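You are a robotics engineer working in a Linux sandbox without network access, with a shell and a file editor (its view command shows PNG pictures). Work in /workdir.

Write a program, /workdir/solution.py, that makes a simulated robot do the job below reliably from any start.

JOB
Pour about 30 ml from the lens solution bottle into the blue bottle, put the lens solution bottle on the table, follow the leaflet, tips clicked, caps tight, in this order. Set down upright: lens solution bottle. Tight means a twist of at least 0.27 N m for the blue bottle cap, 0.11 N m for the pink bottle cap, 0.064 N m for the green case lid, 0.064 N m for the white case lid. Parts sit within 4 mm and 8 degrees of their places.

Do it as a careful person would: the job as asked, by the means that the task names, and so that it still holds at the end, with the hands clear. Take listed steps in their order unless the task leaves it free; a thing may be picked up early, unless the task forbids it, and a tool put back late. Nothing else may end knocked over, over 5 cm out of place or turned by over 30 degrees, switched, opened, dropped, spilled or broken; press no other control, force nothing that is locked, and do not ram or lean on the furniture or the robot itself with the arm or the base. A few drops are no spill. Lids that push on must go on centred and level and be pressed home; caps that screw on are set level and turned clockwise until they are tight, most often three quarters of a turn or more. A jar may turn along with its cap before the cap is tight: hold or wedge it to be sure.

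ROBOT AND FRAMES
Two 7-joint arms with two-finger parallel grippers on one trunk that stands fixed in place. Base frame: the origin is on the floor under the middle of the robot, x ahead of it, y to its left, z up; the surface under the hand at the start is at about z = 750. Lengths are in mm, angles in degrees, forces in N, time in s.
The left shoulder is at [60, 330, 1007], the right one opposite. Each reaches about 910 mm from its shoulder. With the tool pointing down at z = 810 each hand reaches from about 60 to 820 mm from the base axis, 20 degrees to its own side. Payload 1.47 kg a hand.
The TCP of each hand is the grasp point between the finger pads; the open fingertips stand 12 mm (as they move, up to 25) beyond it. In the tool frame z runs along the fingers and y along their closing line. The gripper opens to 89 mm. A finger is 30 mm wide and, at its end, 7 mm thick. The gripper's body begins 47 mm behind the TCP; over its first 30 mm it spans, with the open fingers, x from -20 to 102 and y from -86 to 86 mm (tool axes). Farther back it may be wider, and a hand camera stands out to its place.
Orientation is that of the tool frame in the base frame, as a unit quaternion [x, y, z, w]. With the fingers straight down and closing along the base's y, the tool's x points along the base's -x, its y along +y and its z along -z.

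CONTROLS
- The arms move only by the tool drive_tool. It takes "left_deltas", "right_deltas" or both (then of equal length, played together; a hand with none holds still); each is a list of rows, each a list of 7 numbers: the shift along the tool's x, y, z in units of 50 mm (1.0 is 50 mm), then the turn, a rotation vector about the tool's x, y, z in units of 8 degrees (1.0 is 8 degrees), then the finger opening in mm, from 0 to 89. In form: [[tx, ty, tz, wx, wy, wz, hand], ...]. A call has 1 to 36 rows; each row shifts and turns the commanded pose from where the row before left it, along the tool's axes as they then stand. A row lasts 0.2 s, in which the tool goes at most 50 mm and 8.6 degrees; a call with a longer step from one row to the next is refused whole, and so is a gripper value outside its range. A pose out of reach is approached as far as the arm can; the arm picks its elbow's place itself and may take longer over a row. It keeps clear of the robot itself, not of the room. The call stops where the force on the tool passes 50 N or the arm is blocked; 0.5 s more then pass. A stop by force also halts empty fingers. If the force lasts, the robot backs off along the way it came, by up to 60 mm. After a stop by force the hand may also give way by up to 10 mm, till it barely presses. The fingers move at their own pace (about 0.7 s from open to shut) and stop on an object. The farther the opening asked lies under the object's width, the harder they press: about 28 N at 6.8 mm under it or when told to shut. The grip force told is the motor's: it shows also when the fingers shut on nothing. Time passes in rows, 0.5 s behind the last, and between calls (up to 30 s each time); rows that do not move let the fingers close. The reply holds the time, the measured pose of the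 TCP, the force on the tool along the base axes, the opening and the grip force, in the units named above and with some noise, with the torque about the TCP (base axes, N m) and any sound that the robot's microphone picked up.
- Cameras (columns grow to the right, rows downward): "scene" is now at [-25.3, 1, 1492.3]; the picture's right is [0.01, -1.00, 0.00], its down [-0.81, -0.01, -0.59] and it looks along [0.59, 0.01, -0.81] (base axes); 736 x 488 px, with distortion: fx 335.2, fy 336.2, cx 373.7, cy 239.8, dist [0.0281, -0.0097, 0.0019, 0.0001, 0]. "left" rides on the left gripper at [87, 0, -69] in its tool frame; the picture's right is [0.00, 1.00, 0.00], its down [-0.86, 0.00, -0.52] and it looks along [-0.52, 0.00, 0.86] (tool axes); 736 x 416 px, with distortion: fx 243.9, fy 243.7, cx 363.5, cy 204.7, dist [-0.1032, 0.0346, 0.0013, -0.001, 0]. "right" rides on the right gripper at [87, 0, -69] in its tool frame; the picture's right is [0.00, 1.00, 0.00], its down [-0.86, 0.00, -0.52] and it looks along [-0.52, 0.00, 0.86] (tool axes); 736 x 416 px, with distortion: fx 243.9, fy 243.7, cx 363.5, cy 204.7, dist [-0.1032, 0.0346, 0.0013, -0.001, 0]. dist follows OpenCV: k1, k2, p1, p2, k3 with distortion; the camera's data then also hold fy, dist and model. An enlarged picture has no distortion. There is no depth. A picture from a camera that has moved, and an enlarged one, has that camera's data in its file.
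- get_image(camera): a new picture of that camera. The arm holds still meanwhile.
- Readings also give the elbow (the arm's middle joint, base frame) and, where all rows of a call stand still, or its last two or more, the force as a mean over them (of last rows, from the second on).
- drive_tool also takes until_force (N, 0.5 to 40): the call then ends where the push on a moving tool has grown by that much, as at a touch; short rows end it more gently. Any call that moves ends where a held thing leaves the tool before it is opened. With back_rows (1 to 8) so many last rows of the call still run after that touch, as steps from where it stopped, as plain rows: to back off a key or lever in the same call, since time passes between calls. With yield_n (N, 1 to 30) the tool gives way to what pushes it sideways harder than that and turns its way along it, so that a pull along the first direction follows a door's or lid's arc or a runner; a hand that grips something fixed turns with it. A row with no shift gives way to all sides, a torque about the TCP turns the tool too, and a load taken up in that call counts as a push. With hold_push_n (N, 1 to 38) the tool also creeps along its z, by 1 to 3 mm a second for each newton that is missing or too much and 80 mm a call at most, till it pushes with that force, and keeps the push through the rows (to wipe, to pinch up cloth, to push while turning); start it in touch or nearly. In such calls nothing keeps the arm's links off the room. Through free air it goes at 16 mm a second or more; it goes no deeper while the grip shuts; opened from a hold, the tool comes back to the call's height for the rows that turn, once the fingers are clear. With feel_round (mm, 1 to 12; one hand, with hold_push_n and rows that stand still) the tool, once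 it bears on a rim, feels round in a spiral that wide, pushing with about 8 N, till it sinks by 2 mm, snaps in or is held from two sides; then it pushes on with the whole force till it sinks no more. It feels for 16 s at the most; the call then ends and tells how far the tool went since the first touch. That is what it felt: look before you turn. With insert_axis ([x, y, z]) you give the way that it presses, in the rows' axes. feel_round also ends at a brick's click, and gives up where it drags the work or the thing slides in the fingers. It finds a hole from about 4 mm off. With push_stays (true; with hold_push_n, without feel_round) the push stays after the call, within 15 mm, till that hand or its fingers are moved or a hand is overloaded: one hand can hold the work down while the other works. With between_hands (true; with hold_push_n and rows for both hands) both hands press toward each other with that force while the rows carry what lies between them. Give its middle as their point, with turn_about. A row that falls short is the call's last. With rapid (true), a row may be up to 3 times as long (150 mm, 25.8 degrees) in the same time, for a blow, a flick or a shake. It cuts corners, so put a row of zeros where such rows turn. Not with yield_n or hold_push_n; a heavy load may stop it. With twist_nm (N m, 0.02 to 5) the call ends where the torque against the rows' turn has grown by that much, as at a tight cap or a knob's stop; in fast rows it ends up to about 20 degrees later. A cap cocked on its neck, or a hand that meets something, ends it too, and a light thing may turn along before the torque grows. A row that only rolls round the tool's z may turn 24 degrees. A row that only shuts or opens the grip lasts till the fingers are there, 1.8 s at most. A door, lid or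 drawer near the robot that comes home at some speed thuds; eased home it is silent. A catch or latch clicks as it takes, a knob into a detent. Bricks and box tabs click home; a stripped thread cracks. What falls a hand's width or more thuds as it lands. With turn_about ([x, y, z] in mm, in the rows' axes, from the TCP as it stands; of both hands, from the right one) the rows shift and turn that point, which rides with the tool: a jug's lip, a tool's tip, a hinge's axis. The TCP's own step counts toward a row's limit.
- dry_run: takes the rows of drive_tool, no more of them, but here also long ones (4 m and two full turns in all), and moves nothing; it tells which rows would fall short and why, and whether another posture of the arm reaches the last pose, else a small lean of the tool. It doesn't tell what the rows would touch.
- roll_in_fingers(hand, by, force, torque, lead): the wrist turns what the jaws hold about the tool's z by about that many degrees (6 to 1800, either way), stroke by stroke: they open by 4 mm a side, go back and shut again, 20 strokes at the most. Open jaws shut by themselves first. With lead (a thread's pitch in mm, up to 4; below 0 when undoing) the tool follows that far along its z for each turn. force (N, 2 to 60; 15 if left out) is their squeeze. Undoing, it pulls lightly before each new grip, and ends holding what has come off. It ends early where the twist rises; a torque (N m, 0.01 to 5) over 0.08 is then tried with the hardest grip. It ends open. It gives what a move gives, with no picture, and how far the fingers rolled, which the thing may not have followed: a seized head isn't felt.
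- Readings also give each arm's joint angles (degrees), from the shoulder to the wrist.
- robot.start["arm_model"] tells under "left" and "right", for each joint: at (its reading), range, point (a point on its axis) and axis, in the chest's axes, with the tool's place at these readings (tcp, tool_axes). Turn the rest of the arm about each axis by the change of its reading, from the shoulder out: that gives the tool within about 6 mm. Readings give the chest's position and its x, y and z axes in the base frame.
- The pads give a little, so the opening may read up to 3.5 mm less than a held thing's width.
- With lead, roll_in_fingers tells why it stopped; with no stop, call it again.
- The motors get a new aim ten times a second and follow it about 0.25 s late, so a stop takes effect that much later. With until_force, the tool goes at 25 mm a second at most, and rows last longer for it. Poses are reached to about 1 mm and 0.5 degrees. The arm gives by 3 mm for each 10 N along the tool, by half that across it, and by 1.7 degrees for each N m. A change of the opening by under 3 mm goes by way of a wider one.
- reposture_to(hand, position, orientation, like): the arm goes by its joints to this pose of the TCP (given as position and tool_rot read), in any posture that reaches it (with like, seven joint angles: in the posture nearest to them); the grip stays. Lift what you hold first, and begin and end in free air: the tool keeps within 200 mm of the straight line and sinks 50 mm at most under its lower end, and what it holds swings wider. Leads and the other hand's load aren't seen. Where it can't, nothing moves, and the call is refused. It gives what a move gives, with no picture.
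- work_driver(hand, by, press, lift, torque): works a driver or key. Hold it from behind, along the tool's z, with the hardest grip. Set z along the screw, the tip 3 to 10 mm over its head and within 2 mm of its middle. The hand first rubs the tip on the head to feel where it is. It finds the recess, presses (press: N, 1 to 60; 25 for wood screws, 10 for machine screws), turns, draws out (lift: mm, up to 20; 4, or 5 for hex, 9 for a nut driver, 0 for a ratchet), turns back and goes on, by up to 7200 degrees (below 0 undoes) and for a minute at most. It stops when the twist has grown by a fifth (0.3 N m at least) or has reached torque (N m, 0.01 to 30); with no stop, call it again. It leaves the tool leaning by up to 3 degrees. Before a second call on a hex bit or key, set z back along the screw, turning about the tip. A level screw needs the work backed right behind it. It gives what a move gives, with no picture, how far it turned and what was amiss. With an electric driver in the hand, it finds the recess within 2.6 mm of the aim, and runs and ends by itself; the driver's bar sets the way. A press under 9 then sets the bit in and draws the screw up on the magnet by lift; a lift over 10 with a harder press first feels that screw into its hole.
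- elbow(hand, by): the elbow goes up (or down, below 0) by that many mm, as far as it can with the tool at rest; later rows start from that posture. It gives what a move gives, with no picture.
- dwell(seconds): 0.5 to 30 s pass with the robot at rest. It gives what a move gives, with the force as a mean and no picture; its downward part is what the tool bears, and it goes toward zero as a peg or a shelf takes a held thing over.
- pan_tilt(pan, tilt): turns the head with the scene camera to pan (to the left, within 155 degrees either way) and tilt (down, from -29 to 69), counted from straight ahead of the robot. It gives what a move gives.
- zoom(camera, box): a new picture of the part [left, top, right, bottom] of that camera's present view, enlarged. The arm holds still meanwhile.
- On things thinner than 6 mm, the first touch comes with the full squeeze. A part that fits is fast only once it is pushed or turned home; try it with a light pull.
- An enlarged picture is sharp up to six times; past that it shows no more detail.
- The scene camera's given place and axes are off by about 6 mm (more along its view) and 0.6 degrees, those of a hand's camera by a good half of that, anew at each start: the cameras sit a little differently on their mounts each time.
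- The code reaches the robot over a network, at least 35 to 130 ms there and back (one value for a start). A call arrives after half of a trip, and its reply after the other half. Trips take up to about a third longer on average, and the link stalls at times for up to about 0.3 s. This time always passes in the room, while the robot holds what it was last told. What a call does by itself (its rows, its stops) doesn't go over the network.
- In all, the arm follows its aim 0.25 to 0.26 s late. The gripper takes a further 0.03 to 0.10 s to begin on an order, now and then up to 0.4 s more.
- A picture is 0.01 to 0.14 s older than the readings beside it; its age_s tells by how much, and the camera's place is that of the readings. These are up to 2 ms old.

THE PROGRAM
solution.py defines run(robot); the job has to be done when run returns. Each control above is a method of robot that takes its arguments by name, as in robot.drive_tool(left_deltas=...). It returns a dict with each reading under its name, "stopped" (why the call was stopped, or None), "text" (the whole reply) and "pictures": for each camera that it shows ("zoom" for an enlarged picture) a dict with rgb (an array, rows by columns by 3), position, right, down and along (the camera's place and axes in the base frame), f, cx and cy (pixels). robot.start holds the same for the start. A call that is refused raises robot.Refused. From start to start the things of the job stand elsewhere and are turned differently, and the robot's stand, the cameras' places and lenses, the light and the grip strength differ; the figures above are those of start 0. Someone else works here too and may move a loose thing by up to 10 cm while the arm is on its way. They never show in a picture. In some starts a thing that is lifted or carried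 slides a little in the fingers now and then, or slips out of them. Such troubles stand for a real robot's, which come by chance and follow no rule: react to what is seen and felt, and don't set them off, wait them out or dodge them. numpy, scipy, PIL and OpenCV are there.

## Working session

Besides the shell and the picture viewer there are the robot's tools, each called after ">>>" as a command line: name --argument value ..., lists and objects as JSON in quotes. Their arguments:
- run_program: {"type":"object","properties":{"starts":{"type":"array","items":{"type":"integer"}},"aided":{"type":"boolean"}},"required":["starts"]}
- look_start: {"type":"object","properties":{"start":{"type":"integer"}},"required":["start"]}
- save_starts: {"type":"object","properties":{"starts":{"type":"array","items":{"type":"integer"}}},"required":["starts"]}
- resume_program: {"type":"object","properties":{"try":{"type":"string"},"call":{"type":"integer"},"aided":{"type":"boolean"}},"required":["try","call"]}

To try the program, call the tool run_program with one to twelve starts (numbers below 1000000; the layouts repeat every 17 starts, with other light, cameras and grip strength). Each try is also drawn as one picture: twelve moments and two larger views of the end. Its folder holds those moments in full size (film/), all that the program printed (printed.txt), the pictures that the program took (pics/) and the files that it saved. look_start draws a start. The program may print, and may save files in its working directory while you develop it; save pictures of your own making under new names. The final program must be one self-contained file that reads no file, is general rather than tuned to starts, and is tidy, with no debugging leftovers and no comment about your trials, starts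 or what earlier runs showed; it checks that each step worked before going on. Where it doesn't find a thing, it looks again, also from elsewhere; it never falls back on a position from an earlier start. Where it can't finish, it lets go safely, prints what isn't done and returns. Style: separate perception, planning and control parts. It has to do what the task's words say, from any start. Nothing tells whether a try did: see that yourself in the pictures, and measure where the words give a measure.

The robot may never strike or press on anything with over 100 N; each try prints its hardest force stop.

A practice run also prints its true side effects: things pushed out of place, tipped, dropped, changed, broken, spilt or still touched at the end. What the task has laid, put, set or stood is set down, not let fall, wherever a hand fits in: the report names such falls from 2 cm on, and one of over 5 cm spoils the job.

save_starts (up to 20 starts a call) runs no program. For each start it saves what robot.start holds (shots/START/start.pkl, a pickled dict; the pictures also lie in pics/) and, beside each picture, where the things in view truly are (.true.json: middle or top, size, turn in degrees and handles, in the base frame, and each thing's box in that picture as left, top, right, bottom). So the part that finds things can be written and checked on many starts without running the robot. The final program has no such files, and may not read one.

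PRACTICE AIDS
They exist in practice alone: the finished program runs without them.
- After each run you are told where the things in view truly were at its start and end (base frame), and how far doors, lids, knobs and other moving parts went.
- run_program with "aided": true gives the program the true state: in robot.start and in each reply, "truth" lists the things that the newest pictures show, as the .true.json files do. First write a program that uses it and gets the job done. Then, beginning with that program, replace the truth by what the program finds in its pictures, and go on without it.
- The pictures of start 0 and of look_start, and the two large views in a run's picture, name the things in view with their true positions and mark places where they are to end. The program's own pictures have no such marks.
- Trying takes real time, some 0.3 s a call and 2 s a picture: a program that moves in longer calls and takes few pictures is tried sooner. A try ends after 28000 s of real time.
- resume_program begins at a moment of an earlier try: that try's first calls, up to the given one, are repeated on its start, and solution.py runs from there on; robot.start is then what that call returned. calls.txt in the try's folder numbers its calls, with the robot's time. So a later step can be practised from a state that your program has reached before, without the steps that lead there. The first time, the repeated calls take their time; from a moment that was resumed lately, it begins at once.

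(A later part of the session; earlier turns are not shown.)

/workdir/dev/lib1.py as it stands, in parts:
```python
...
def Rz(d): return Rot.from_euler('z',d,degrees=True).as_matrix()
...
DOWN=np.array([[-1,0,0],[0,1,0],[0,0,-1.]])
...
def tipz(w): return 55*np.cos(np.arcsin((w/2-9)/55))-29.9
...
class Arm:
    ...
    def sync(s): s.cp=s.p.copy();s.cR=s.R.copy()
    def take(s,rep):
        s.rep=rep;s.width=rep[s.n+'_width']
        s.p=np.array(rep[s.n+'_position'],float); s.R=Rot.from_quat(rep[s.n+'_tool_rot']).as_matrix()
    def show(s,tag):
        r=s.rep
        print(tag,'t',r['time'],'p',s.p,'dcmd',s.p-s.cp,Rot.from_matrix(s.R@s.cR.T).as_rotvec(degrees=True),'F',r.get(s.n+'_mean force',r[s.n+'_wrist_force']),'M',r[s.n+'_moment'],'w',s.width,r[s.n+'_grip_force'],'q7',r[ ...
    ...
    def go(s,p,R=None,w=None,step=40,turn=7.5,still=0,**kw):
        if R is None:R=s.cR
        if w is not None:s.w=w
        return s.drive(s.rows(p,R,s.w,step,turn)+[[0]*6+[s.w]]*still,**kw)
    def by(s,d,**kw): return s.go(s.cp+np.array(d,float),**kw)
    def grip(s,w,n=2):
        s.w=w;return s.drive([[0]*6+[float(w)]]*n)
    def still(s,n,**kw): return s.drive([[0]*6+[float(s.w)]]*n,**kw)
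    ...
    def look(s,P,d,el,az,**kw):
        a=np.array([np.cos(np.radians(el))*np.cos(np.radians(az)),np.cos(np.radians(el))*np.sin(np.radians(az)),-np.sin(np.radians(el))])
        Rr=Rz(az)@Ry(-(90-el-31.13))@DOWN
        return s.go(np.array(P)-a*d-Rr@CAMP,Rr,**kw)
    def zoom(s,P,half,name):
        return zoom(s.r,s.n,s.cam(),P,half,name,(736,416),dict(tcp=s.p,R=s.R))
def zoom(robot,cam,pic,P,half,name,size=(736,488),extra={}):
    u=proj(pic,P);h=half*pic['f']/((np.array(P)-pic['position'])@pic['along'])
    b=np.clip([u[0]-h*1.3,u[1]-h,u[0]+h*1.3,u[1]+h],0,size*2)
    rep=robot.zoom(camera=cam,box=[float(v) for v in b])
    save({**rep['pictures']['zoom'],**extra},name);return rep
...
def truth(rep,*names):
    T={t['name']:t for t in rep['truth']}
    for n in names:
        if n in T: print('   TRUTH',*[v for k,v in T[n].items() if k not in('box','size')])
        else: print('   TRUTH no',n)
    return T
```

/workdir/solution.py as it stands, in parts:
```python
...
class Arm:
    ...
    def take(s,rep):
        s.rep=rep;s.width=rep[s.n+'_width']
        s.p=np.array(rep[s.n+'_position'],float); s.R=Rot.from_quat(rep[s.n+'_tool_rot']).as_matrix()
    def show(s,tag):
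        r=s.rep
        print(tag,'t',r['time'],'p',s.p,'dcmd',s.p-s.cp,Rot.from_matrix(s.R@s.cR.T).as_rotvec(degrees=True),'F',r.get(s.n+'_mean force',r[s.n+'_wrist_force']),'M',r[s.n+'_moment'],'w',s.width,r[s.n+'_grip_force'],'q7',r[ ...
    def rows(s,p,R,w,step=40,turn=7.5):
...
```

View /workdir/pics/t.png

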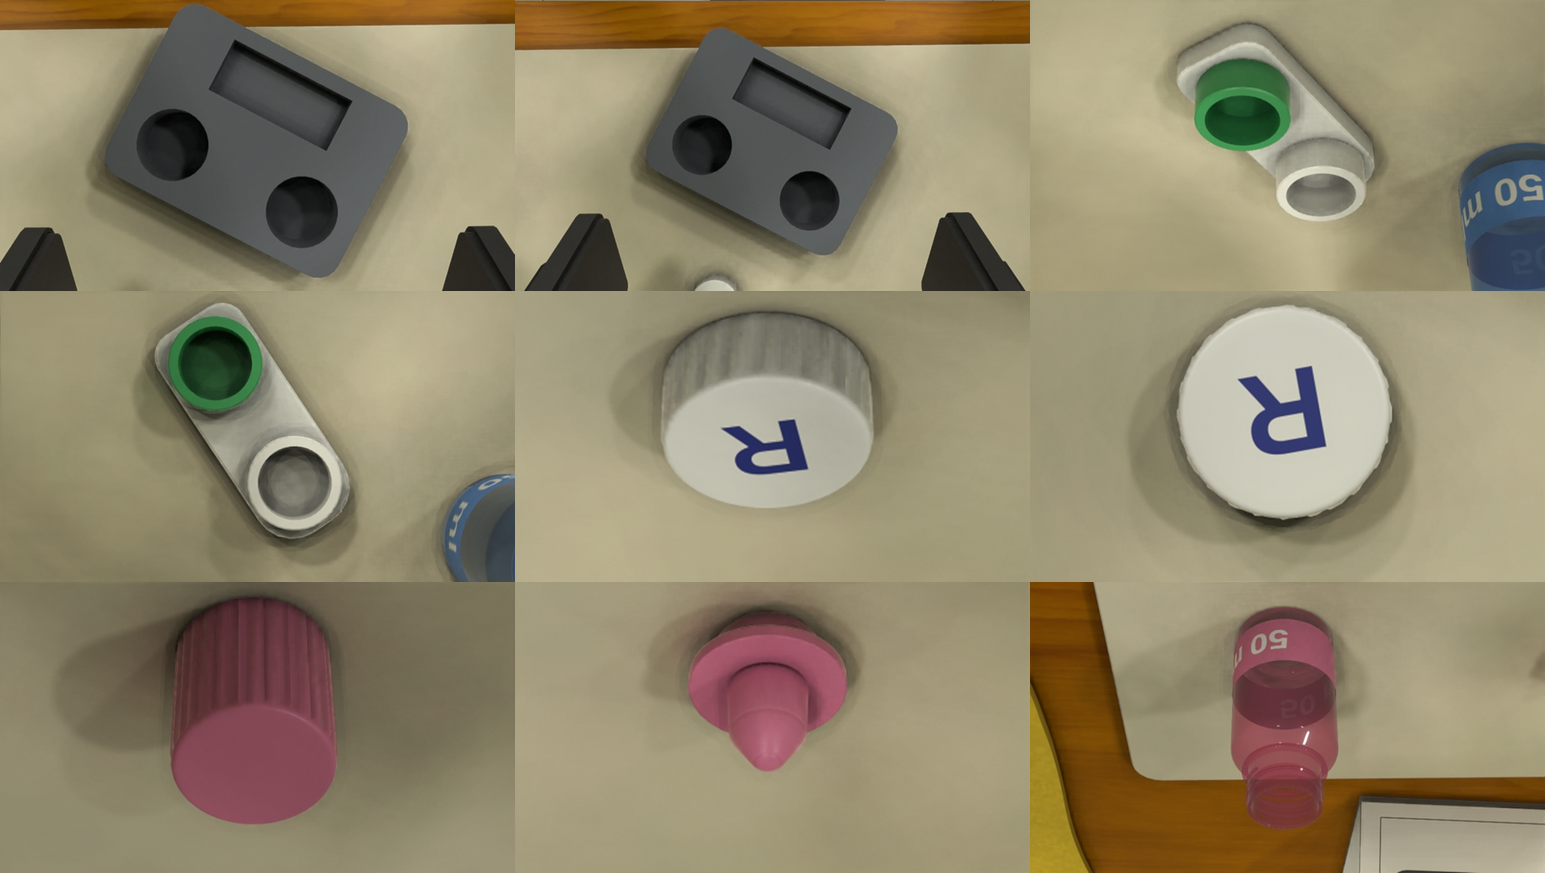

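```bash
cd /workdir; cat >> dev/lib1.py <<'E'
def settle(A,p,tol=.3,n=6,tag=None,**kw):
    p=np.array(p,float);errs=[]
    A.go(p+getattr(A,'off',0),**kw)
    for i in range(n):
        e=p-A.p;errs.append(e.round(1).tolist())
        if np.linalg.norm(e[:2])<tol and abs(e[2])<2*tol: break
        A.go(A.cp+e)
    A.off=A.cp-p
    if tag: print(tag,'settle',errs,'off',A.off)
E
cat dev/lib1.py > solution.py; cat >> solution.py <<'E'
def run(robot):
    robot.start=robot.dwell(seconds=.5)
    L=Arm(robot,'left');A=Arm(robot,'right')
    A.by([0,0,80]);A.go([400,-100,1000],DOWN,w=45);A.show('up')
    T=truth(robot.get_image(camera='scene'),'twin case','travel caddy','white case lid','green case lid')
    C=np.array(T['travel caddy']['centre']);cy=T['travel caddy']['yaw'];Rc=Rz(cy)
    K=np.array(T['twin case']['centre']);ky=T['twin case']['yaw']
    def at(P,z): return np.array([P[0],P[1],z])
    # tool x along case axis
    R0=Rz(ky)@DOWN
    print(A.rep['right_joint angles'])
    A.go(at(K,900),R0,w=40);A.show('over case')
    A.zoom(at(K,770),45,'k_pre')
    settle(A,at(K,758+10+tipz(25)),tag='case');A.grip(0);A.show('grip')
    truth(A.zoom(at(K,770),45,'k_grip'),'twin case')
    A.by([0,0,110]);A.zoom(A.p-[0,0,25],45,'k_held')
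    slot=C+Rc@[0,-27,0]
    A.go(at(slot,758+10+tipz(25)+110),Rz(-45)@DOWN);A.go(A.cp,Rz(cy)@DOWN);A.show('over slot')
    L.look(at(slot,790),230,35,-60)
    settle(A,at(slot,786+2+10+tipz(25)),tag='slot',step=20)
    truth(A.zoom(at(slot,790),45,'k_above'),'twin case','travel caddy');L.zoom(at(slot,790),45,'k_above2')
    A.by([0,0,-20],step=1,until_force=3);A.show('down')
    truth(A.zoom(at(slot,790),45,'k_down'),'twin case','travel caddy');L.zoom(at(slot,790),45,'k_down2')
    A.still(5,hold_push_n=8,feel_round=3);A.show('felt');A.sync()
    truth(A.zoom(at(slot,790),45,'k_felt'),'twin case','travel caddy');L.zoom(at(slot,790),45,'k_felt2')
    A.grip(36);A.by([0,0,100]);A.show('up')
    truth(A.zoom(at(slot,790),70,'k_done'),'twin case','travel caddy');L.zoom(at(slot,790),45,'k_done2')
E
```

```text
(no output)
```

>>> resume_program --try "009_start6" --call 48 --aided true

```text
start 6: the program ran to its end; ended at 144 s after 39 calls; force stops 0; side effects: none; picture: runs/015_start6/film.png
truly, at the start (base frame, mm): lens solution bottle middle [385.0, 372.0, 828.0], turned -132.0 degrees; blue bottle middle [511.0, 87.0, 796.0], turned 46.0 degrees; table top [665.0, 80.0, 750.0], turned -90.0 degrees; travel caddy middle [317.0, -65.0, 772.0], turned -118.0 degrees; pink bottle middle [496.0, -308.0, 796.0], turned -132.0 degrees; twin case middle [479.0, 17.0, 767.0], turned 34.0 degrees; blue dropper tip middle [285.0, 215.0, 770.0], turned 165.0 degrees; blue bottle cap middle [515.0, 146.0, 775.0], turned 18.0 degrees; pink dropper tip middle [505.0, -194.0, 770.0], turned 8.0 degrees; pink bottle cap middle [332.0, -276.0, 775.0], turned 1.0 degrees; green case lid middle [332.0, 249.0, 764.0], turned -67.0 degrees; white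 case lid middle [424.0, -104.0, 764.0], turned -80.0 degrees; cream work board middle [415.0, -55.0, 754.0], turned -89.0 degrees; lens solution bottle flip lid middle [523.0, 446.0, 771.0], turned to -0.0 degrees (shut 0.0, open 150.0); lens solution bottle cap middle [523.0, 445.0, 759.0], turned -72.0 degrees; leaflet middle [715.0, -70.0, 883.0], turned -94.0 degrees
truly, at the end (base frame, mm): lens solution bottle middle [385.0, 372.0, 828.0], turned -132.0 degrees; blue bottle middle [511.0, 87.0, 796.0], turned 46.0 degrees; table top [665.0, 80.0, 750.0], turned -90.0 degrees; travel caddy middle [318.0, -70.0, 772.0], turned -117.0 degrees; pink bottle middle [320.0, -114.0, 800.0], turned -55.0 degrees; twin case middle [404.0, 16.0, 767.0], turned -46.0 degrees; blue dropper tip middle [285.0, 215.0, 770.0], turned 165.0 degrees; blue bottle cap middle [515.0, 146.0, 775.0], turned 18.0 degrees; pink dropper tip middle [320.0, -114.0, 843.0], turned 87.0 degrees; pink bottle cap middle [320.0, -114.0, 846.0], turned -155.0 degrees; green case lid middle [332.0, 249.0, 764.0], turned -67.0 degrees; white case lid middle [424.0, -104.0, 764.0], turned -80.0 degrees; cream work board middle [415.0, -55.0, 754.0], turned -89.0 degrees; leaflet middle [715.0, -70.0, 883.0], turned -94.0 degrees
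truly, parts that move: lens solution bottle flip lid turns from 0 (shut) to 150 (open) degrees: -0 at the start, -0 to -0 on the way, -0 at the end
[0.0, 1.0, 0.5] M [0.0, 0.0, 0.0] w 45.0 0.0 q7 175.5 []
   TRUTH twin case [479.0, 17.0, 767.0] 34.0 0 [758.0, 776.0]
   TRUTH travel caddy [318.0, -70.0, 772.0] -117.0 0 [758.0, 786.0]
   TRUTH white case lid [424.0, -104.0, 764.0] -80.0 0 [758.0, 771.0]
   TRUTH green case lid [332.0, 249.0, 764.0] -67.0 0 [758.0, 771.0]
[-56.5, -52.8, 65.7, 120.6, 46.4, 88.6, 175.5]
over case t 105.3 p [478.8  18.7 898.2] dcmd [-0.2  1.7 -1.8] [-0.46  0.34 -0.39] F [0.1, 0.6, -0.2] M [0.04, 0.01, 0.0] w 40.3 0.1 q7 151.7 []
resync [ 3.6  -2.8  -3.49]
resync [-1.7   2.3   2.55]
case settle [[-3.6, 2.8, 3.5], [1.1, -0.9, -0.8], [0.3, -0.3, 0.3], [0.1, -0.5, -1.0], [0.2, -0.6, -1.0], [0.8, 0.0, 0.1]] off [0.8  0.   0.09]
grip t 112.3 p [478.8  17.4 793.5] dcmd [-1.    0.4   0.42] [0. 0. 0.] F [0.05, 0.1, 0.12] M [0.0, 0.03, 0.0] w 24.2 27.4 q7 147.8 []
   TRUTH twin case [478.0, 17.0, 768.0] 34.0 2 [758.0, 777.0]
resync [-5.    0.8  -0.88]
over slot t 116.1 p [391.  -16.6 902.2] dcmd [0. 0. 0.] [0. 0. 0.] F [-0.3, 0.0, -0.4] M [-0.02, 0.01, 0.03] w 24.2 27.6 q7 175.4 ['right hand out of reach, approached as far as the arm can: row 1 (row 1: joint 7 at its end (1 is at the shoulder); short by 1.0 mm and 7.0 degrees)']
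slot settle [[-83.1, -33.8, -66.8], [-83.2, -34.0, -66.9], [-83.2, -33.9, -66.9], [-83.2, -33.9, -66.9], [-83.2, -33.9, -66.9], [-83.2, -33.9, -66.9]] off [83.16 33.94 66.91]
   TRUTH twin case [376.0, -24.0, 864.0] -4.0 2 [854.0, 874.0]
   TRUTH travel caddy [318.0, -70.0, 772.0] -117.0 0 [758.0, 786.0]
resync [-0.6  1.3 11.8]
down t 128.9 p [376.5 -22.5 881.7] dcmd [0. 0. 0.] [0. 0. 0.] F [0.0, 0.5, -0.4] M [-0.01, 0.01, -0.01] w 24.2 27.9 q7 175.5 []
   TRUTH twin case [376.0, -22.0, 856.0] -4.0 2 [846.0, 865.0]
   TRUTH travel caddy [318.0, -70.0, 772.0] -117.0 0 [758.0, 786.0]
felt t 141.6 p [376.5 -22.5 881.7] dcmd [0. 0. 0.] [0. 0. 0.] F [0.02, 0.01, -0.14] M [0.01, 0.01, -0.03] w 24.2 27.7 q7 175.5 ["right hand out of reach, approached as far as the arm can: row 1, 2, 3, 4, 5 (row 1: the arm would meet the robot's body; short by 0.0 mm and 0.0 degrees)"]
   TRUTH twin case [376.0, -22.0, 856.0] -4.0 2 [846.0, 865.0]
   TRUTH travel caddy [318.0, -70.0, 772.0] -117.0 0 [758.0, 786.0]
up t 144.0 p [374.9 -21.9 981.1] dcmd [-1.6  0.6 -0.6] [-0.   -0.11 -0.  ] F [0.8, 0.7, -0.3] M [-0.01, 0.04, -0.04] w 36.0 0.0 q7 173.6 []
   TRUTH twin case [404.0, 16.0, 767.0] -46.0 180 [758.0, 776.0]
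   TRUTH travel caddy [318.0, -70.0, 772.0] -117.0 0 [758.0, 786.0]
```

```bash
cd /workdir; cat dev/lib1.py > solution.py; cat >> solution.py <<'E'
def run(robot):
    L=Arm(robot,'left');A=Arm(robot,'right')
    def e(): return (A.p-A.cp).round(1).tolist()
    def d(v,n=1,still=0):
        v=np.array(v,float)
        rows=A.rows(A.cp+v,A.cR,A.w,np.linalg.norm(v)/n+1e-6)+[[0]*6+[A.w]]*still
        A.take(robot.drive_tool(right_deltas=rows))
    A.go([420,-100,900]);print('arrive',e())
    for i in range(3): A.still(2);print(' still',e())
    print('same approach')
    for i in range(6):
        d([0,0,10],1);a=e();d([0,0,-10],3);print(a,e())
    print('descend 1mm')
    out=[]
    for i in range(12): d([0,0,-1]);out.append(e())
    print(out)
    print('x steps');out=[]
    for i in range(8): d([.3,0,0]);out.append(e())
    print(out);out=[]
    for i in range(10): d([-.3,0,0]);out.append(e())
    print(out)
    print('y steps');out=[]
    for i in range(8): d([0,.3,0]);out.append(e())
    print(out);out=[]
    for i in range(10): d([0,-.3,0]);out.append(e())
    print(out)
    print('descend 5mm in 5 rows');out=[]
    for i in range(8): d([0,0,-5],5);out.append(e())
    print(out)
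    print('until_force descents');out=[]
    d([0,0,60],3)
    for i in range(8):
        A.take(robot.drive_tool(right_deltas=A.rows(A.cp-[0,0,5],A.cR,A.w,1.),until_force=4));out.append(e())
    print(out)
    print('zero moves');out=[]
    for i in range(6): A.still(1);out.append(e())
    print(out)
E
```

```text
(no output)
```

>>> run_program --starts '[6]' --aided true

```text
start 6: the program ran to its end; ended at 82 s after 87 calls; force stops 0; side effects: none; picture: runs/016_start6/film.png
truly, at the start (base frame, mm): lens solution bottle middle [385.0, 372.0, 828.0], turned -132.0 degrees; blue bottle middle [511.0, 87.0, 796.0], turned 46.0 degrees; table top [665.0, 80.0, 750.0], turned -90.0 degrees; travel caddy middle [317.0, -65.0, 772.0], turned -118.0 degrees; pink bottle middle [496.0, -308.0, 796.0], turned -132.0 degrees; twin case middle [479.0, 17.0, 767.0], turned 34.0 degrees; blue dropper tip middle [285.0, 215.0, 770.0], turned 165.0 degrees; blue bottle cap middle [515.0, 146.0, 775.0], turned 18.0 degrees; pink dropper tip middle [505.0, -194.0, 770.0], turned 8.0 degrees; pink bottle cap middle [332.0, -276.0, 775.0], turned 1.0 degrees; green case lid middle [332.0, 249.0, 764.0], turned -67.0 degrees; white case lid middle [424.0, -104.0, 764.0], turned -80.0 degrees; cream work board middle [415.0, -55.0, 754.0], turned -89.0 degrees; lens solution bottle flip lid middle [523.0, 446.0, 771.0], turned to -0.0 degrees (shut 0.0, open 150.0); lens solution bottle cap middle [523.0, 445.0, 759.0], turned -72.0 degrees; leaflet middle [715.0, -70.0, 883.0], turned -94.0 degrees
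truly, at the end (base frame, mm): lens solution bottle middle [385.0, 372.0, 828.0], turned -132.0 degrees; blue bottle middle [511.0, 87.0, 796.0], turned 46.0 degrees; table top [665.0, 80.0, 750.0], turned -90.0 degrees; travel caddy middle [317.0, -65.0, 772.0], turned -118.0 degrees; pink bottle middle [496.0, -308.0, 796.0], turned -132.0 degrees; twin case middle [479.0, 17.0, 767.0], turned 34.0 degrees; blue dropper tip middle [285.0, 215.0, 770.0], turned 165.0 degrees; blue bottle cap middle [515.0, 146.0, 775.0], turned 18.0 degrees; pink dropper tip middle [505.0, -194.0, 770.0], turned 8.0 degrees; pink bottle cap middle [332.0, -276.0, 775.0], turned 1.0 degrees; green case lid middle [332.0, 249.0, 764.0], turned -67.0 degrees; white case lid middle [424.0, -104.0, 764.0], turned -80.0 degrees; cream work board middle [415.0, -55.0, 754.0], turned -89.0 degrees; leaflet middle [715.0, -70.0, 883.0], turned -94.0 degrees; lens solution bottle flip lid middle [523.0, 446.0, 771.0], turned to -0.0 degrees (shut 0.0, open 150.0); lens solution bottle cap middle [523.0, 445.0, 759.0], turned -72.0 degrees
truly, parts that move: lens solution bottle flip lid turns from 0 (shut) to 150 (open) degrees: -0 at the start, -0 to -0 on the way, -0 at the end
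resync [-3.7 -0.1  2.2]
arrive [0.0, 0.0, 0.0]
 still [0.0, -0.1, 0.3]
 still [0.1, 0.0, 0.3]
 still [0.1, 0.0, 0.3]
same approach
[2.2, 0.0, -0.6] [3.2, -0.6, -2.2]
[3.7, 0.0, -2.2] [2.6, 0.7, -2.2]
[3.2, 0.8, -2.4] [2.2, 0.3, -3.6]
[2.0, 0.0, -2.0] [2.4, 0.4, -1.3]
[2.7, 0.6, -2.2] [3.7, 0.2, -2.3]
[4.0, 0.4, -2.1] [4.3, 1.1, -1.4]
descend 1mm
[[4.3, 0.7, -2.1], [3.5, 0.0, -2.0], [3.6, 0.1, -2.4], [3.8, 0.2, -1.2], [3.2, -0.3, -1.6], [3.3, -0.2, -1.7], [3.1, -0.2, -1.8], [4.1, 0.1, -1.9], [3.1, 1.2, -1.9], [3.6, 0.0, -2.1], [3.7, 1.5, -1.3], [3.6, 0.1, -1.1]]
x steps
[[4.2, 0.8, -1.1], [4.0, 0.8, -1.0], [3.0, 0.0, -0.1], [3.2, 0.6, -0.4], [2.9, 0.7, -0.2], [4.7, 0.6, 0.0], [4.4, 0.6, -1.3], [4.1, 0.6, -1.2]]
[[4.4, 0.6, -1.2], [4.5, 0.5, -2.4], [4.8, 0.5, -2.3], [4.4, 1.4, -1.3], [4.4, 0.6, -1.1], [3.3, 1.1, -1.0], [3.6, 1.0, -1.0], [3.9, 1.0, -1.1], [3.1, 0.3, -1.0], [3.4, 0.3, -1.2]]
y steps
[[3.4, 0.0, -1.2], [3.4, -0.3, -1.2], [3.4, -0.6, -1.1], [3.5, 0.5, -1.3], [3.7, 0.2, -1.2], [3.6, -0.1, -1.2], [3.5, 1.0, -1.4], [3.6, 0.6, -1.3]]
[[3.4, -0.7, -1.1], [3.3, -0.3, -1.2], [3.3, 0.0, -1.2], [3.3, 0.3, -1.2], [4.2, -0.2, -1.3], [4.2, 0.2, -1.3], [3.5, -0.2, -1.1], [3.5, 0.1, -1.2], [3.5, 0.4, -1.2], [4.3, -0.1, -1.4]]
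descend 5mm in 5 rows
[[3.8, -0.6, -1.7], [4.6, -0.0, -1.1], [3.4, 0.4, -2.2], [4.1, 1.0, -0.6], [4.5, -0.2, -2.0], [4.0, 0.4, -1.9], [4.0, 0.7, -1.2], [3.1, 1.3, -1.9]]
until_force descents
[[3.3, -0.3, -1.5], [3.5, -0.4, -2.1], [3.5, -0.6, -1.3], [3.3, -0.2, -1.5], [3.4, -0.1, -1.6], [4.4, 1.3, -2.0], [3.2, 1.3, -2.4], [3.6, 0.1, -2.3]]
zero moves
resync [ 3.6  0.1 -2.3]
[[0.0, 0.0, 0.0], [0.0, 0.1, 0.1], [0.0, 0.0, 0.0], [0.0, 0.0, 0.0], [0.0, 0.0, 0.1], [0.0, 0.0, 0.0]]
```

```bash
cd /workdir
mkdir -p src; cat > src/a_geometry.py <<'E'
"""Fill the blue travel bottle and put the travel lens set together.

Lengths are in mm and angles in degrees, in the robot's base frame.
The file has four parts: geometry, perception, planning and control.
"""
import itertools
import math
from dataclasses import dataclass, field, replace

import cv2
import numpy as np
from scipy import ndimage
from scipy.spatial.transform import Rotation

# =============================================================================
# Geometry: frames, the hand and the parts
# =============================================================================

UP = np.array([0.0, 0.0, 1.0])
TOOL_DOWN = np.diag([1.0, -1.0, -1.0])
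SHOULDER = {"left": np.array([60.0, 330.0, 1007.0]), "right": np.array([60.0, -330.0, 1007.0])}
SIDE = {"left": 1.0, "right": -1.0}


def vec(*values):
    return np.array(values, float)


def unit(v):
    return v / np.maximum(np.linalg.norm(v, axis=-1, keepdims=True), 1e-9)


def rot_z(angle):
    c, s = math.cos(math.radians(angle)), math.sin(math.radians(angle))
    return np.array([[c, -s, 0.0], [s, c, 0.0], [0.0, 0.0, 1.0]])


def rot_y(angle):
    c, s = math.cos(math.radians(angle)), math.sin(math.radians(angle))
    return np.array([[c, 0.0, s], [0.0, 1.0, 0.0], [-s, 0.0, c]])


def rot_about(rotation_vector):
    return Rotation.from_rotvec(rotation_vector, degrees=True).as_matrix()


def turn_between(first, second):
    """Rotation vector, in the axes of the first frame, that takes it to the second."""
    return Rotation.from_matrix(first.T @ second).as_rotvec(degrees=True)


def bearing(angle):
    return rot_z(angle)[:, 0]


def azimuth(v):
    return math.degrees(math.atan2(v[1], v[0]))


def wrap(angle, about=0.0):
    return (angle - about + 180.0) % 360.0 - 180.0 + about


def at_height(point, z):
    return vec(point[0], point[1], z)


def flat_distance(a, b):
    return math.hypot(a[0] - b[0], a[1] - b[1])


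@dataclass(frozen=True)
class Pose:
    """A pose of the TCP with the fingers' closing line level.

    heading: azimuth of the side of the hand that carries the camera.
    tilt: how far the fingers swing from straight down toward that side.
    """
    p: np.ndarray
    heading: float
    tilt: float = 0.0

    @property
    def R(self):
        return rot_z(self.heading) @ rot_y(-self.tilt) @ TOOL_DOWN

    def shifted(self, shift):
        return replace(self, p=self.p + shift)

    def raised(self, rise):
        return self.shifted(rise * UP)

    def at_height(self, z):
        return replace(self, p=at_height(self.p, z))

    def backed(self, distance):
        return self.shifted(-distance * self.R[:, 2])

    def turned(self, angle):
        return replace(self, heading=self.heading + angle)

    def toward(self, other, share):
        return Pose(self.p + share * (other.p - self.p),
                    self.heading + share * (other.heading - self.heading),
                    self.tilt + share * (other.tilt - self.tilt))


def pose_with(tool_point, place, heading, tilt=0.0):
    """The pose that puts a point given in the tool frame at a place."""
    return Pose(place - Pose(place, heading, tilt).R @ tool_point, heading, tilt)


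def finger_reach(width):
    """How far the fingertips stand beyond the TCP at this opening."""
    return math.sqrt(55.0 ** 2 - (width / 2 - 9.0) ** 2) - 29.9
E
cat > src/d_arm.py <<'E'


# =============================================================================
# Control: one arm
# =============================================================================

class Setback(Exception):
    """A step did not work out; the caller may look again and repeat it."""


class Arm:
    """Drives one arm along poses and keeps track of what it has been told."""

    MAX_ROWS = 36

    def __init__(self, robot, name):
        self.robot, self.name = robot, name
        self.read(robot.start)
        self.opening = min(89.0, self.width)
        self.aim = self.measured(azimuth(self.p - SHOULDER[name]))
        self.told_p, self.told_R, self.doubt = self.p, self.R, 0.5

    def read(self, reply):
        prefix = self.name + "_"
        self.reply = reply
        self.p = np.array(reply[prefix + "position"], float)
        self.R = Rotation.from_quat(reply[prefix + "tool_rot"]).as_matrix()
        self.width = reply[prefix + "width"]
        self.force = np.array(reply.get(prefix + "mean force", reply[prefix + "wrist_force"]), float)
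        self.moment = np.array(reply[prefix + "moment"], float)

    def measured(self, heading_near):
        heading = wrap(azimuth(self.R[:, 1]) + 90.0, heading_near)
        tilt = math.degrees(math.atan2(self.R[:, 2] @ bearing(heading), -self.R[2, 2]))
        return Pose(self.p, heading, tilt)

    def rows(self, path, speed, turn, opening, ease=True):
        """The rows that lead along a path of poses, gently at each leg's ends."""
        rows, last, p, R = [], self.aim, self.told_p, self.told_R
        last = replace(last, p=p)
        for goal in path:
            spin = abs(goal.heading - last.heading) + abs(goal.tilt - last.tilt)
            spin += np.linalg.norm(turn_between(R, last.R))
            count = max(1, math.ceil(max(np.linalg.norm(goal.p - last.p) / speed, spin / turn)))
            shares = np.ones(count)
            if ease and count > 1:
                shares = np.concatenate([[0.35], np.ones(count - 1), [0.5, 0.15]])
            for share in np.cumsum(shares) / shares.sum():
                pose = last.toward(goal, share)
                rows.append([*(R.T @ (pose.p - p) / 50), *(turn_between(R, pose.R) / 8), opening])
                p, R = pose.p, pose.R
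            last = goal
        return [[float(value) for value in row] for row in rows]

    def shortfall(self, path):
        """Why the arm could not follow this path, or None if it can."""
        rows = self.rows(path, 150.0, 30.0, self.opening, ease=False)
        if len(rows) > self.MAX_ROWS:
            rows = self.rows(path, 400.0, 80.0, self.opening, ease=False)
        text = self.robot.dry_run(**{self.name + "_deltas": rows})["text"]
        return None if "every row is in reach" in text else text

    def drive(self, rows, **options):
        """Plays rows; tells whether all of them ran."""
        for first in range(0, len(rows), self.MAX_ROWS):
            self.read(self.robot.drive_tool(**{self.name + "_deltas": rows[first:first + self.MAX_ROWS]}, **options))
            if self.reply["stopped"] or "out of reach" in self.reply["text"]:
                self.forget_aim()
                return False
        return True

    def forget_aim(self):
        self.aim = self.measured(self.aim.heading)
        self.told_p, self.told_R, self.doubt = self.p, self.R, 4.0

    def follow(self, path, speed=40.0, turn=7.5, opening=None, ease=True, **options):
        """Moves along a path; tells whether it got to the end."""
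        if opening is not None:
            self.opening = opening
        rows = self.rows(path, speed, turn, self.opening, ease)
        self.aim = path[-1]
        self.told_p, self.told_R = self.aim.p, self.aim.R
        if not self.drive(rows, **options):
            return False
        if np.linalg.norm(self.force) < 5.0:
            self.learn_aim(0.3 + (50 * np.linalg.norm(rows[-1][:3]) / 6) ** 2)
        return True

    def learn_aim(self, noise):
        """In free air the tool scatters about the commanded pose, which shows where that is."""
        gain = self.doubt / (self.doubt + noise)
        self.told_p = self.told_p + gain * (self.p - self.told_p)
        self.told_R = self.told_R @ rot_about(gain * turn_between(self.told_R, self.R))
        self.doubt = (1 - gain) * self.doubt + 0.02

    def move(self, *path, **options):
        if not self.follow(list(path), **options):
            raise Setback(f"the {self.name} arm was held up on its way")

    def settle(self, pose, within=0.4, tries=6):
        """Repeats small corrections, as the joints stick and slip, till the tool is at the pose."""
        for attempt in range(tries):
            error = pose.p - self.p
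            if np.linalg.norm(error[:2]) < within and abs(error[2]) < 1.0:
                return
            self.move(pose.shifted(np.clip(0.6 * error, -0.6, 0.6) * (attempt > 0)), speed=3.0)

    def touch(self, goal, force, speed=1.0):
        """Moves slowly toward a pose; tells whether something was met on the way."""
        start = self.aim
        if self.follow([goal], speed=speed, ease=False, until_force=force):
            return False
        if not self.reply["stopped"]:
            raise Setback(f"the {self.name} arm cannot reach")
        line = unit(goal.p - start.p)
        self.aim = replace(goal, p=start.p + line * (line @ (self.p - start.p)))
        self.told_p, self.told_R, self.doubt = self.aim.p, self.aim.R, 0.3
        return True

    def hold_still(self, count=3, **options):
        return self.drive([[0.0] * 6 + [float(self.opening)]] * count, **options)

    def grip(self, opening):
        self.opening = opening
        self.hold_still(2)
        return self.width
E
cat > dev/dbg.py <<'E'


import pickle,time
np.set_printoptions(precision=2,suppress=True,linewidth=200)
SKIP=('time','left_','right_','chest','head')
def notes(rep): return [l.replace('the commanded pose','cp').replace('the force on the tool changed by as much as was asked','until').replace("now lies on the row's line, as far along as the tool got",'online') for l in rep['text'].split('\n') if not l.startswith(SKIP)]
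def show(A,tag,q=False):
    r=A.reply
    print(tag,'t',r['time'],'p',A.p,'err',A.p-A.aim.p,turn_between(A.aim.R,A.R),'F',A.force,'M',A.moment,'w',A.width,r[A.name+'_grip_force'],r[A.name+'_joint angles'] if q else '',*notes(r))
def truth(rep,*names):
    T={t['name']:t for t in rep['truth']}
    for n in names:
        if n in T: print('   TRUTH',*[v for k,v in T[n].items() if k not in('box','size')])
        else: print('   TRUTH no',n)
    return T
CAMP=np.array([87,0,-69.]);CAMR=np.array([[0,1,0],[-.856,0,-.517],[-.517,0,.856]])
def save(pic,name):
    cv2.imwrite(name+'.png',pic['rgb'][:,:,::-1]); pickle.dump(pic,open(name+'.pkl','wb'))
def zoom(A,P,half,name):
    x=CAMR@(A.R.T@(np.array(P)-A.p)-CAMP)
    u=cv2.projectPoints(x[None],np.zeros(3),np.zeros(3),np.array([[243.9,0,363.5],[0,243.7,204.7],[0,0,1]]),np.array([-0.1032,0.0346,0.0013,-0.001,0]))[0][0,0]
    h=half*243.9/x[2]
    b=np.clip([u[0]-h*1.3,u[1]-h,u[0]+h*1.3,u[1]+h],0,(736,416)*2)
    rep=A.robot.zoom(camera=A.name,box=[float(v) for v in b])
    save({**rep['pictures']['zoom'],'tcp':A.p,'R':A.R,'width':A.width},name);return rep
def dlook(P,d,heading,tilt): return pose_with(CAMP+d*CAMR[2],np.array(P,float),heading,tilt)
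E
cat > dev/probe.sh <<'E'
#!/bin/bash
# usage: dev/probe.sh < body ; builds solution.py from src modules (without the job's run) + debug helpers + body
cd /workdir; cat $(ls src/*.py | grep -v z_) dev/dbg.py - > solution.py
E
chmod +x dev/probe.sh
dev/probe.sh <<'E'
def run(robot):
    robot.start=robot.dwell(seconds=.5)
    L=Arm(robot,'left');A=Arm(robot,'right')
    print(L.aim,A.aim)
    T=truth(robot.get_image(camera='scene'),'pink bottle','pink bottle cap','travel caddy')
    B=np.array(T['pink bottle']['centre'])
    A.move(A.aim.at_height(1000));show(A,'up',1)
    for hd in (40,60,80,100,120,140):
        H=pose_with(vec(0,0,10),at_height(B,807),hd,70)
        print(hd,A.shortfall([H.backed(70).at_height(1000),H.backed(70),H]))
    hd=90
    H=pose_with(vec(0,0,10),at_height(B,807),hd,70)
    A.move(H.backed(70).at_height(1000),H.backed(70),opening=55);show(A,'pre',1)
    zoom(A,at_height(B,820),60,'h_pre')
    A.move(H,speed=15);A.settle(H);show(A,'at',1);A.grip(0);show(A,'grip')
    truth(zoom(A,at_height(B,840),40,'h_grip'),'pink bottle','travel caddy')
    for rel in (-75,-60,-45,-30,0,30,45,60,75):
        G=Pose(at_height(B,863-18+finger_reach(32)),wrap(hd+rel,-50))
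        print(rel,G.heading,L.shortfall([G.at_height(1000),G]))
E
```

```text
(no output)
```

>>> resume_program --try "009_start6" --call 48 --aided true

```text
start 6: the program ran to its end; ended at 111 s after 25 calls; force stops 0; side effects: set pink is still touched; picture: runs/017_start6/film.png
truly, at the start (base frame, mm): lens solution bottle middle [385.0, 372.0, 828.0], turned -132.0 degrees; blue bottle middle [511.0, 87.0, 796.0], turned 46.0 degrees; table top [665.0, 80.0, 750.0], turned -90.0 degrees; travel caddy middle [317.0, -65.0, 772.0], turned -118.0 degrees; pink bottle middle [496.0, -308.0, 796.0], turned -132.0 degrees; twin case middle [479.0, 17.0, 767.0], turned 34.0 degrees; blue dropper tip middle [285.0, 215.0, 770.0], turned 165.0 degrees; blue bottle cap middle [515.0, 146.0, 775.0], turned 18.0 degrees; pink dropper tip middle [505.0, -194.0, 770.0], turned 8.0 degrees; pink bottle cap middle [332.0, -276.0, 775.0], turned 1.0 degrees; green case lid middle [332.0, 249.0, 764.0], turned -67.0 degrees; white case lid middle [424.0, -104.0, 764.0], turned -80.0 degrees; cream work board middle [415.0, -55.0, 754.0], turned -89.0 degrees; lens solution bottle flip lid middle [523.0, 446.0, 771.0], turned to -0.0 degrees (shut 0.0, open 150.0); lens solution bottle cap middle [523.0, 445.0, 759.0], turned -72.0 degrees; leaflet middle [715.0, -70.0, 883.0], turned -94.0 degrees
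truly, at the end (base frame, mm): lens solution bottle middle [385.0, 372.0, 828.0], turned -132.0 degrees; blue bottle middle [511.0, 87.0, 796.0], turned 46.0 degrees; table top [665.0, 80.0, 750.0], turned -90.0 degrees; travel caddy middle [318.0, -70.0, 772.0], turned -117.0 degrees; pink bottle middle [320.0, -114.0, 800.0], turned -55.0 degrees; twin case middle [479.0, 17.0, 767.0], turned 34.0 degrees; blue dropper tip middle [285.0, 215.0, 770.0], turned 165.0 degrees; blue bottle cap middle [515.0, 146.0, 775.0], turned 18.0 degrees; pink bottle cap middle [319.0, -114.0, 846.0], turned -155.0 degrees; green case lid middle [332.0, 249.0, 764.0], turned -67.0 degrees; white case lid middle [424.0, -104.0, 764.0], turned -80.0 degrees; cream work board middle [415.0, -55.0, 754.0], turned -89.0 degrees; leaflet middle [715.0, -70.0, 883.0], turned -94.0 degrees; lens solution bottle flip lid middle [523.0, 446.0, 771.0], turned to -0.0 degrees (shut 0.0, open 150.0)
truly, parts that move: lens solution bottle flip lid turns from 0 (shut) to 150 (open) degrees: -0 at the start, -0 to -0 on the way, -0 at the end
st pose from here; it does with the tool turned by [-4.0, -3.0, -14.0] degrees about the base axes)
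60 right hand would fall short: row 4, 5, 6, 7, 8 (row 4: joint 2, 4 at its end (1 is at the shoulder); short by 6.0 mm and 6.0 degrees; another posture of the arm reaches the last pose)
80 None
100 None
120 None
140 None
pre t 106.0 p [ 320.1 -187.9  833.6] err [ 0.1   1.28 -0.76] [-0.14  0.26  0.2 ] F [ 0.4  0.3 -0.3] M [0.   0.04 0.02] w 54.7 0.0 [70.0, -63.3, -105.9, 165.3, 0.4, 34.2, -114.1] right joints allow a turn about the tool's z of: [330.0, -110.0]
at t 109.5 p [ 319.8 -123.1  810.3] err [ 0.16  0.72 -0.37] [ 0.19 -0.15 -0.27] F [-0.4 -0.1 -0.7] M [ 0.   -0.01 -0.02] w 54.7 0.1 [88.2, -68.7, -112.6, 166.6, 0.8, 15.6, -114.2] right joints allow a turn about the tool's z of: [340.0, -110.0]
grip t 110.7 p [ 319.6 -123.1  810.5] err [-0.04  0.72 -0.17] [ 0.25 -0.22 -0.22] F [-0.1   0.01  0.65] M [ 0.03  0.02 -0.01] w 35.6 27.7  right joints allow a turn about the tool's z of: [340.0, -110.0]
   TRUTH pink bottle [320.0, -114.0, 800.0] -55.0 0 [762.0, 838.0]
   TRUTH travel caddy [318.0, -70.0, 772.0] -117.0 0 [758.0, 786.0]
-75 15.0 left hand would fall short: row 5, 6, 7 (row 5: joint 1, 7 at its end (1 is at the shoulder); short by 90.0 mm and 28.0 degrees; another posture of the arm reaches the last pose)
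-60 30.0 left hand would fall short: row 4, 5, 6 (row 4: joint 1, 7 at its end (1 is at the shoulder); short by 41.0 mm and 12.0 degrees; another posture of the arm reaches the last pose)
-45 45.0 left hand would fall short: row 4, 5, 6 (row 4: joint 1, 7 at its end (1 is at the shoulder); short by 8.0 mm and 2.0 degrees; another posture of the arm reaches the last pose)
-30 60.0 left hand would fall short: row 4, 5 (row 4: joint 1, 7 at its end (1 is at the shoulder); short by 75.0 mm and 17.0 degrees; another posture of the arm reaches the last pose)
0 90.0 None
30 120.0 None
45 -225.0 left hand would fall short: row 5, 6, 7, 8, 9, 10, 11 (row 5: the arm would meet the robot's body; short by 37.0 mm and 28.0 degrees; another posture of the arm reaches the last pose)
60 -210.0 left hand would fall short: row 5, 6, 7, 8, 9, 10 (row 5: the arm would meet the robot's body; short by 45.0 mm and 31.0 degrees; another posture of the arm reaches the last pose)
75 -195.0 left hand would fall short: row 5, 6, 7, 8, 9, 10, 11 (row 5: the arm would meet the robot's body; short by 37.0 mm and 26.0 degrees; another posture of the arm reaches the last pose)
```

```bash
cd /workdir; python3 - <<'E'
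import re
s=open('src/d_arm.py').read()
s=s.replace('''self.aim = self.measured(azimuth(self.p - SHOULDER[name]))''','''roll = SIDE[name] * robot.start[name + "_joint angles"][6]
        self.aim = self.measured(azimuth(self.p - SHOULDER[name]) + roll)''')
open('src/d_arm.py','w').write(s)
E
dev/probe.sh <<'E'
def run(robot):
    robot.start=robot.dwell(seconds=.5)
    L=Arm(robot,'left');A=Arm(robot,'right')
    print(L.aim,A.aim)
    T=truth(robot.get_image(camera='scene'),'pink bottle','pink bottle cap','travel caddy')
    B=np.array(T['pink bottle']['centre'])
    A.move(A.aim.at_height(1000))
    L.move(Pose(vec(400,100,1100),-40),opening=40);show(L,'L',1)
    hd=110
    H=pose_with(vec(0,0,10),at_height(B,807),hd,70)
    A.move(H.backed(70).at_height(1000),H.backed(70),opening=55);show(A,'pre',1)
    for tilt,d,z in ((70,10,807),(70,16,810),(76,16,810),(81,16,812)):
        H=pose_with(vec(0,0,d),at_height(B,z),hd,tilt)
        A.move(H,speed=15,opening=40);show(A,'at',1)
        out=[]
        for rel in range(-270,15,15):
            G=Pose(at_height(B,860-15+finger_reach(32)),hd+rel)
            t=L.shortfall([G.at_height(1050),G])
            out.append((rel,'ok' if t is None else t.split('(')[1].split(':')[1].split(';')[0][:40]+t.split('short by')[1][:9]))
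        print(tilt,d,z,out)
E
```

```text
(no output)
```

>>> resume_program --try "009_start6" --call 48 --aided true

```text
start 6: the program ran to its end; ended at 119 s after 85 calls; force stops 0; side effects: none; picture: runs/018_start6/film.png
truly, at the start (base frame, mm): lens solution bottle middle [385.0, 372.0, 828.0], turned -132.0 degrees; blue bottle middle [511.0, 87.0, 796.0], turned 46.0 degrees; table top [665.0, 80.0, 750.0], turned -90.0 degrees; travel caddy middle [317.0, -65.0, 772.0], turned -118.0 degrees; pink bottle middle [496.0, -308.0, 796.0], turned -132.0 degrees; twin case middle [479.0, 17.0, 767.0], turned 34.0 degrees; blue dropper tip middle [285.0, 215.0, 770.0], turned 165.0 degrees; blue bottle cap middle [515.0, 146.0, 775.0], turned 18.0 degrees; pink dropper tip middle [505.0, -194.0, 770.0], turned 8.0 degrees; pink bottle cap middle [332.0, -276.0, 775.0], turned 1.0 degrees; green case lid middle [332.0, 249.0, 764.0], turned -67.0 degrees; white case lid middle [424.0, -104.0, 764.0], turned -80.0 degrees; cream work board middle [415.0, -55.0, 754.0], turned -89.0 degrees; lens solution bottle flip lid middle [523.0, 446.0, 771.0], turned to -0.0 degrees (shut 0.0, open 150.0); lens solution bottle cap middle [523.0, 445.0, 759.0], turned -72.0 degrees; leaflet middle [715.0, -70.0, 883.0], turned -94.0 degrees
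truly, at the end (base frame, mm): lens solution bottle middle [385.0, 372.0, 828.0], turned -132.0 degrees; blue bottle middle [511.0, 87.0, 796.0], turned 46.0 degrees; table top [665.0, 80.0, 750.0], turned -90.0 degrees; travel caddy middle [318.0, -70.0, 772.0], turned -117.0 degrees; pink bottle middle [320.0, -114.0, 800.0], turned -55.0 degrees; twin case middle [479.0, 17.0, 767.0], turned 34.0 degrees; blue dropper tip middle [285.0, 215.0, 770.0], turned 165.0 degrees; blue bottle cap middle [515.0, 146.0, 775.0], turned 18.0 degrees; pink bottle cap middle [320.0, -114.0, 846.0], turned -155.0 degrees; green case lid middle [332.0, 249.0, 764.0], turned -67.0 degrees; white case lid middle [424.0, -104.0, 764.0], turned -80.0 degrees; cream work board middle [415.0, -55.0, 754.0], turned -89.0 degrees; leaflet middle [715.0, -70.0, 883.0], turned -94.0 degrees
truly, parts that move: lens solution bottle flip lid turns from 0 (shut) to 150 (open) degrees: -0 at the start, -0 to -0 on the way, -0 at the end
   99.  1098.8] err [ 0.  -1.  -1.2] [ 0.11 -0.04 -0.12] F [ 0.6  0.4 -0.1] M [ 0.03 -0.04  0.  ] w 39.3 0.1 [19.3, -13.1, 12.9, 108.7, 2.8, 84.2, -8.3] left joints allow a turn about the tool's z of: [170.0, -190.0]
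pre t 111.1 p [ 344.4 -183.4  835.8] err [-1.31  1.24  1.44] [0.04 0.05 0.24] F [0.3 0.  0.1] M [ 0.03 -0.02  0.02] w 54.8 0.0 [91.5, -60.6, -107.3, 145.9, 3.3, 53.3, -117.3] right joints allow a turn about the tool's z of: [330.0, -100.0]
at t 113.1 p [ 322.7 -123.1  811.7] err [-0.51 -0.27  1.28] [0.15 0.16 0.2 ] F [-0.5 -0.3  0.3] M [ 0.01 -0.01  0.02] w 40.0 0.1 [100.2, -64.2, -110.9, 151.2, 3.0, 39.5, -116.9] right joints allow a turn about the tool's z of: [330.0, -100.0]
70 10 807 [(-270, 'ok'), (-255, 'ok'), (-240, 'ok'), (-225, 'ok'), (-210, 'ok'), (-195, 'ok'), (-180, 'ok'), (-165, 'ok'), (-150, 'ok'), (-135, 'ok'), (-120, 'ok'), (-105, 'ok'), (-90, 'ok'), (-75, 'ok'), (-60, 'ok'), (-45, 'ok'), (-30, 'ok'), (-15, 'ok'), (0, 'ok')]
at t 114.7 p [ 325.9 -127.3  815.4] err [ 0.76  0.83 -0.07] [0.15 0.16 0.2 ] F [ 0.1 -0.7  0.8] M [0.06 0.01 0.  ] w 40.0 0.1 [99.4, -63.9, -110.2, 150.8, 3.0, 40.7, -116.7] right joints allow a turn about the tool's z of: [330.0, -100.0]
70 16 810 [(-270, 'ok'), (-255, 'ok'), (-240, 'ok'), (-225, 'ok'), (-210, 'ok'), (-195, 'ok'), (-180, 'ok'), (-165, 'ok'), (-150, 'ok'), (-135, 'ok'), (-120, 'ok'), (-105, 'ok'), (-90, 'ok'), (-75, 'ok'), (-60, 'ok'), (-45, 'ok'), (-30, 'ok'), (-15, 'ok'), (0, 'ok')]
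at t 116.4 p [ 325.5 -128.1  812.9] err [ 0.19  0.49 -0.97] [-0.06  0.35 -0.04] F [-0.3 -0.1 -0.2] M [-0.02 -0.01  0.  ] w 40.0 0.0 [99.5, -69.0, -114.2, 148.3, 3.2, 44.0, -120.0] right joints allow a turn about the tool's z of: [340.0, -100.0]
76 16 810 [(-270, 'ok'), (-255, 'ok'), (-240, 'ok'), (-225, 'ok'), (-210, 'ok'), (-195, 'ok'), (-180, 'ok'), (-165, 'ok'), (-150, 'ok'), (-135, 'ok'), (-120, 'ok'), (-105, 'ok'), (-90, 'ok'), (-75, 'ok'), (-60, 'ok'), (-45, 'ok'), (-30, 'ok'), (-15, 'ok'), (0, 'ok')]
at t 118.2 p [ 326.5 -128.6  813.9] err [ 1.1   0.25 -0.6 ] [-0.07 -0.27 -0.05] F [-0.4 -0.2  0. ] M [ 0.    0.02 -0.01] w 40.0 0.1 [99.8, -71.6, -116.3, 146.3, 4.9, 46.8, -122.6] right joints allow a turn about the tool's z of: [340.0, -90.0]
81 16 812 [(-270, 'ok'), (-255, 'ok'), (-240, 'ok'), (-225, 'ok'), (-210, 'ok'), (-195, 'ok'), (-180, 'ok'), (-165, 'ok'), (-150, 'ok'), (-135, 'ok'), (-120, 'ok'), (-105, 'ok'), (-90, 'ok'), (-75, 'ok'), (-60, 'ok'), (-45, 'ok'), (-30, 'ok'), (-15, 'ok'), (0, 'ok')]
```

```bash
cd /workdir; cat runs/018_start6/printed.txt | sed "s/the arm would meet the//g; s/'//g"
```

```text
Pose(p=array([ 297.7,  401. , 1155. ]), heading=-180.0, tilt=0.0) Pose(p=array([ 320.5, -114.4,  862.5]), heading=-0.3433152918776372, tilt=-0.22849596775326228)
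   TRUTH pink bottle [320.0, -114.0, 800.0] -55.0 0 [762.0, 838.0]
   TRUTH pink bottle cap [320.0, -114.0, 846.0] -155.0 0 [829.0, 863.0]
   TRUTH travel caddy [318.0, -70.0, 772.0] -117.0 0 [758.0, 786.0]
L t 103.8 p [ 400.    99.  1098.8] err [ 0.  -1.  -1.2] [ 0.11 -0.04 -0.12] F [ 0.6  0.4 -0.1] M [ 0.03 -0.04  0.  ] w 39.3 0.1 [19.3, -13.1, 12.9, 108.7, 2.8, 84.2, -8.3] left joints allow a turn about the tools z of: [170.0, -190.0]
pre t 111.1 p [ 344.4 -183.4  835.8] err [-1.31  1.24  1.44] [0.04 0.05 0.24] F [0.3 0.  0.1] M [ 0.03 -0.02  0.02] w 54.8 0.0 [91.5, -60.6, -107.3, 145.9, 3.3, 53.3, -117.3] right joints allow a turn about the tools z of: [330.0, -100.0]
at t 113.1 p [ 322.7 -123.1  811.7] err [-0.51 -0.27  1.28] [0.15 0.16 0.2 ] F [-0.5 -0.3  0.3] M [ 0.01 -0.01  0.02] w 40.0 0.1 [100.2, -64.2, -110.9, 151.2, 3.0, 39.5, -116.9] right joints allow a turn about the tools z of: [330.0, -100.0]
70 10 807 [(-270, ok), (-255, ok), (-240, ok), (-225, ok), (-210, ok), (-195, ok), (-180, ok), (-165, ok), (-150, ok), (-135, ok), (-120, ok), (-105, ok), (-90, ok), (-75, ok), (-60, ok), (-45, ok), (-30, ok), (-15, ok), (0, ok)]
at t 114.7 p [ 325.9 -127.3  815.4] err [ 0.76  0.83 -0.07] [0.15 0.16 0.2 ] F [ 0.1 -0.7  0.8] M [0.06 0.01 0.  ] w 40.0 0.1 [99.4, -63.9, -110.2, 150.8, 3.0, 40.7, -116.7] right joints allow a turn about the tools z of: [330.0, -100.0]
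70 16 810 [(-270, ok), (-255, ok), (-240, ok), (-225, ok), (-210, ok), (-195, ok), (-180, ok), (-165, ok), (-150, ok), (-135, ok), (-120, ok), (-105, ok), (-90, ok), (-75, ok), (-60, ok), (-45, ok), (-30, ok), (-15, ok), (0, ok)]
at t 116.4 p [ 325.5 -128.1  812.9] err [ 0.19  0.49 -0.97] [-0.06  0.35 -0.04] F [-0.3 -0.1 -0.2] M [-0.02 -0.01  0.  ] w 40.0 0.0 [99.5, -69.0, -114.2, 148.3, 3.2, 44.0, -120.0] right joints allow a turn about the tools z of: [340.0, -100.0]
76 16 810 [(-270, ok), (-255, ok), (-240, ok), (-225, ok), (-210, ok), (-195, ok), (-180, ok), (-165, ok), (-150, ok), (-135, ok), (-120, ok), (-105, ok), (-90, ok), (-75, ok), (-60, ok), (-45, ok), (-30, ok), (-15, ok), (0, ok)]
at t 118.2 p [ 326.5 -128.6  813.9] err [ 1.1   0.25 -0.6 ] [-0.07 -0.27 -0.05] F [-0.4 -0.2  0. ] M [ 0.    0.02 -0.01] w 40.0 0.1 [99.8, -71.6, -116.3, 146.3, 4.9, 46.8, -122.6] right joints allow a turn about the tools z of: [340.0, -90.0]
81 16 812 [(-270, ok), (-255, ok), (-240, ok), (-225, ok), (-210, ok), (-195, ok), (-180, ok), (-165, ok), (-150, ok), (-135, ok), (-120, ok), (-105, ok), (-90, ok), (-75, ok), (-60, ok), (-45, ok), (-30, ok), (-15, ok), (0, ok)]
```

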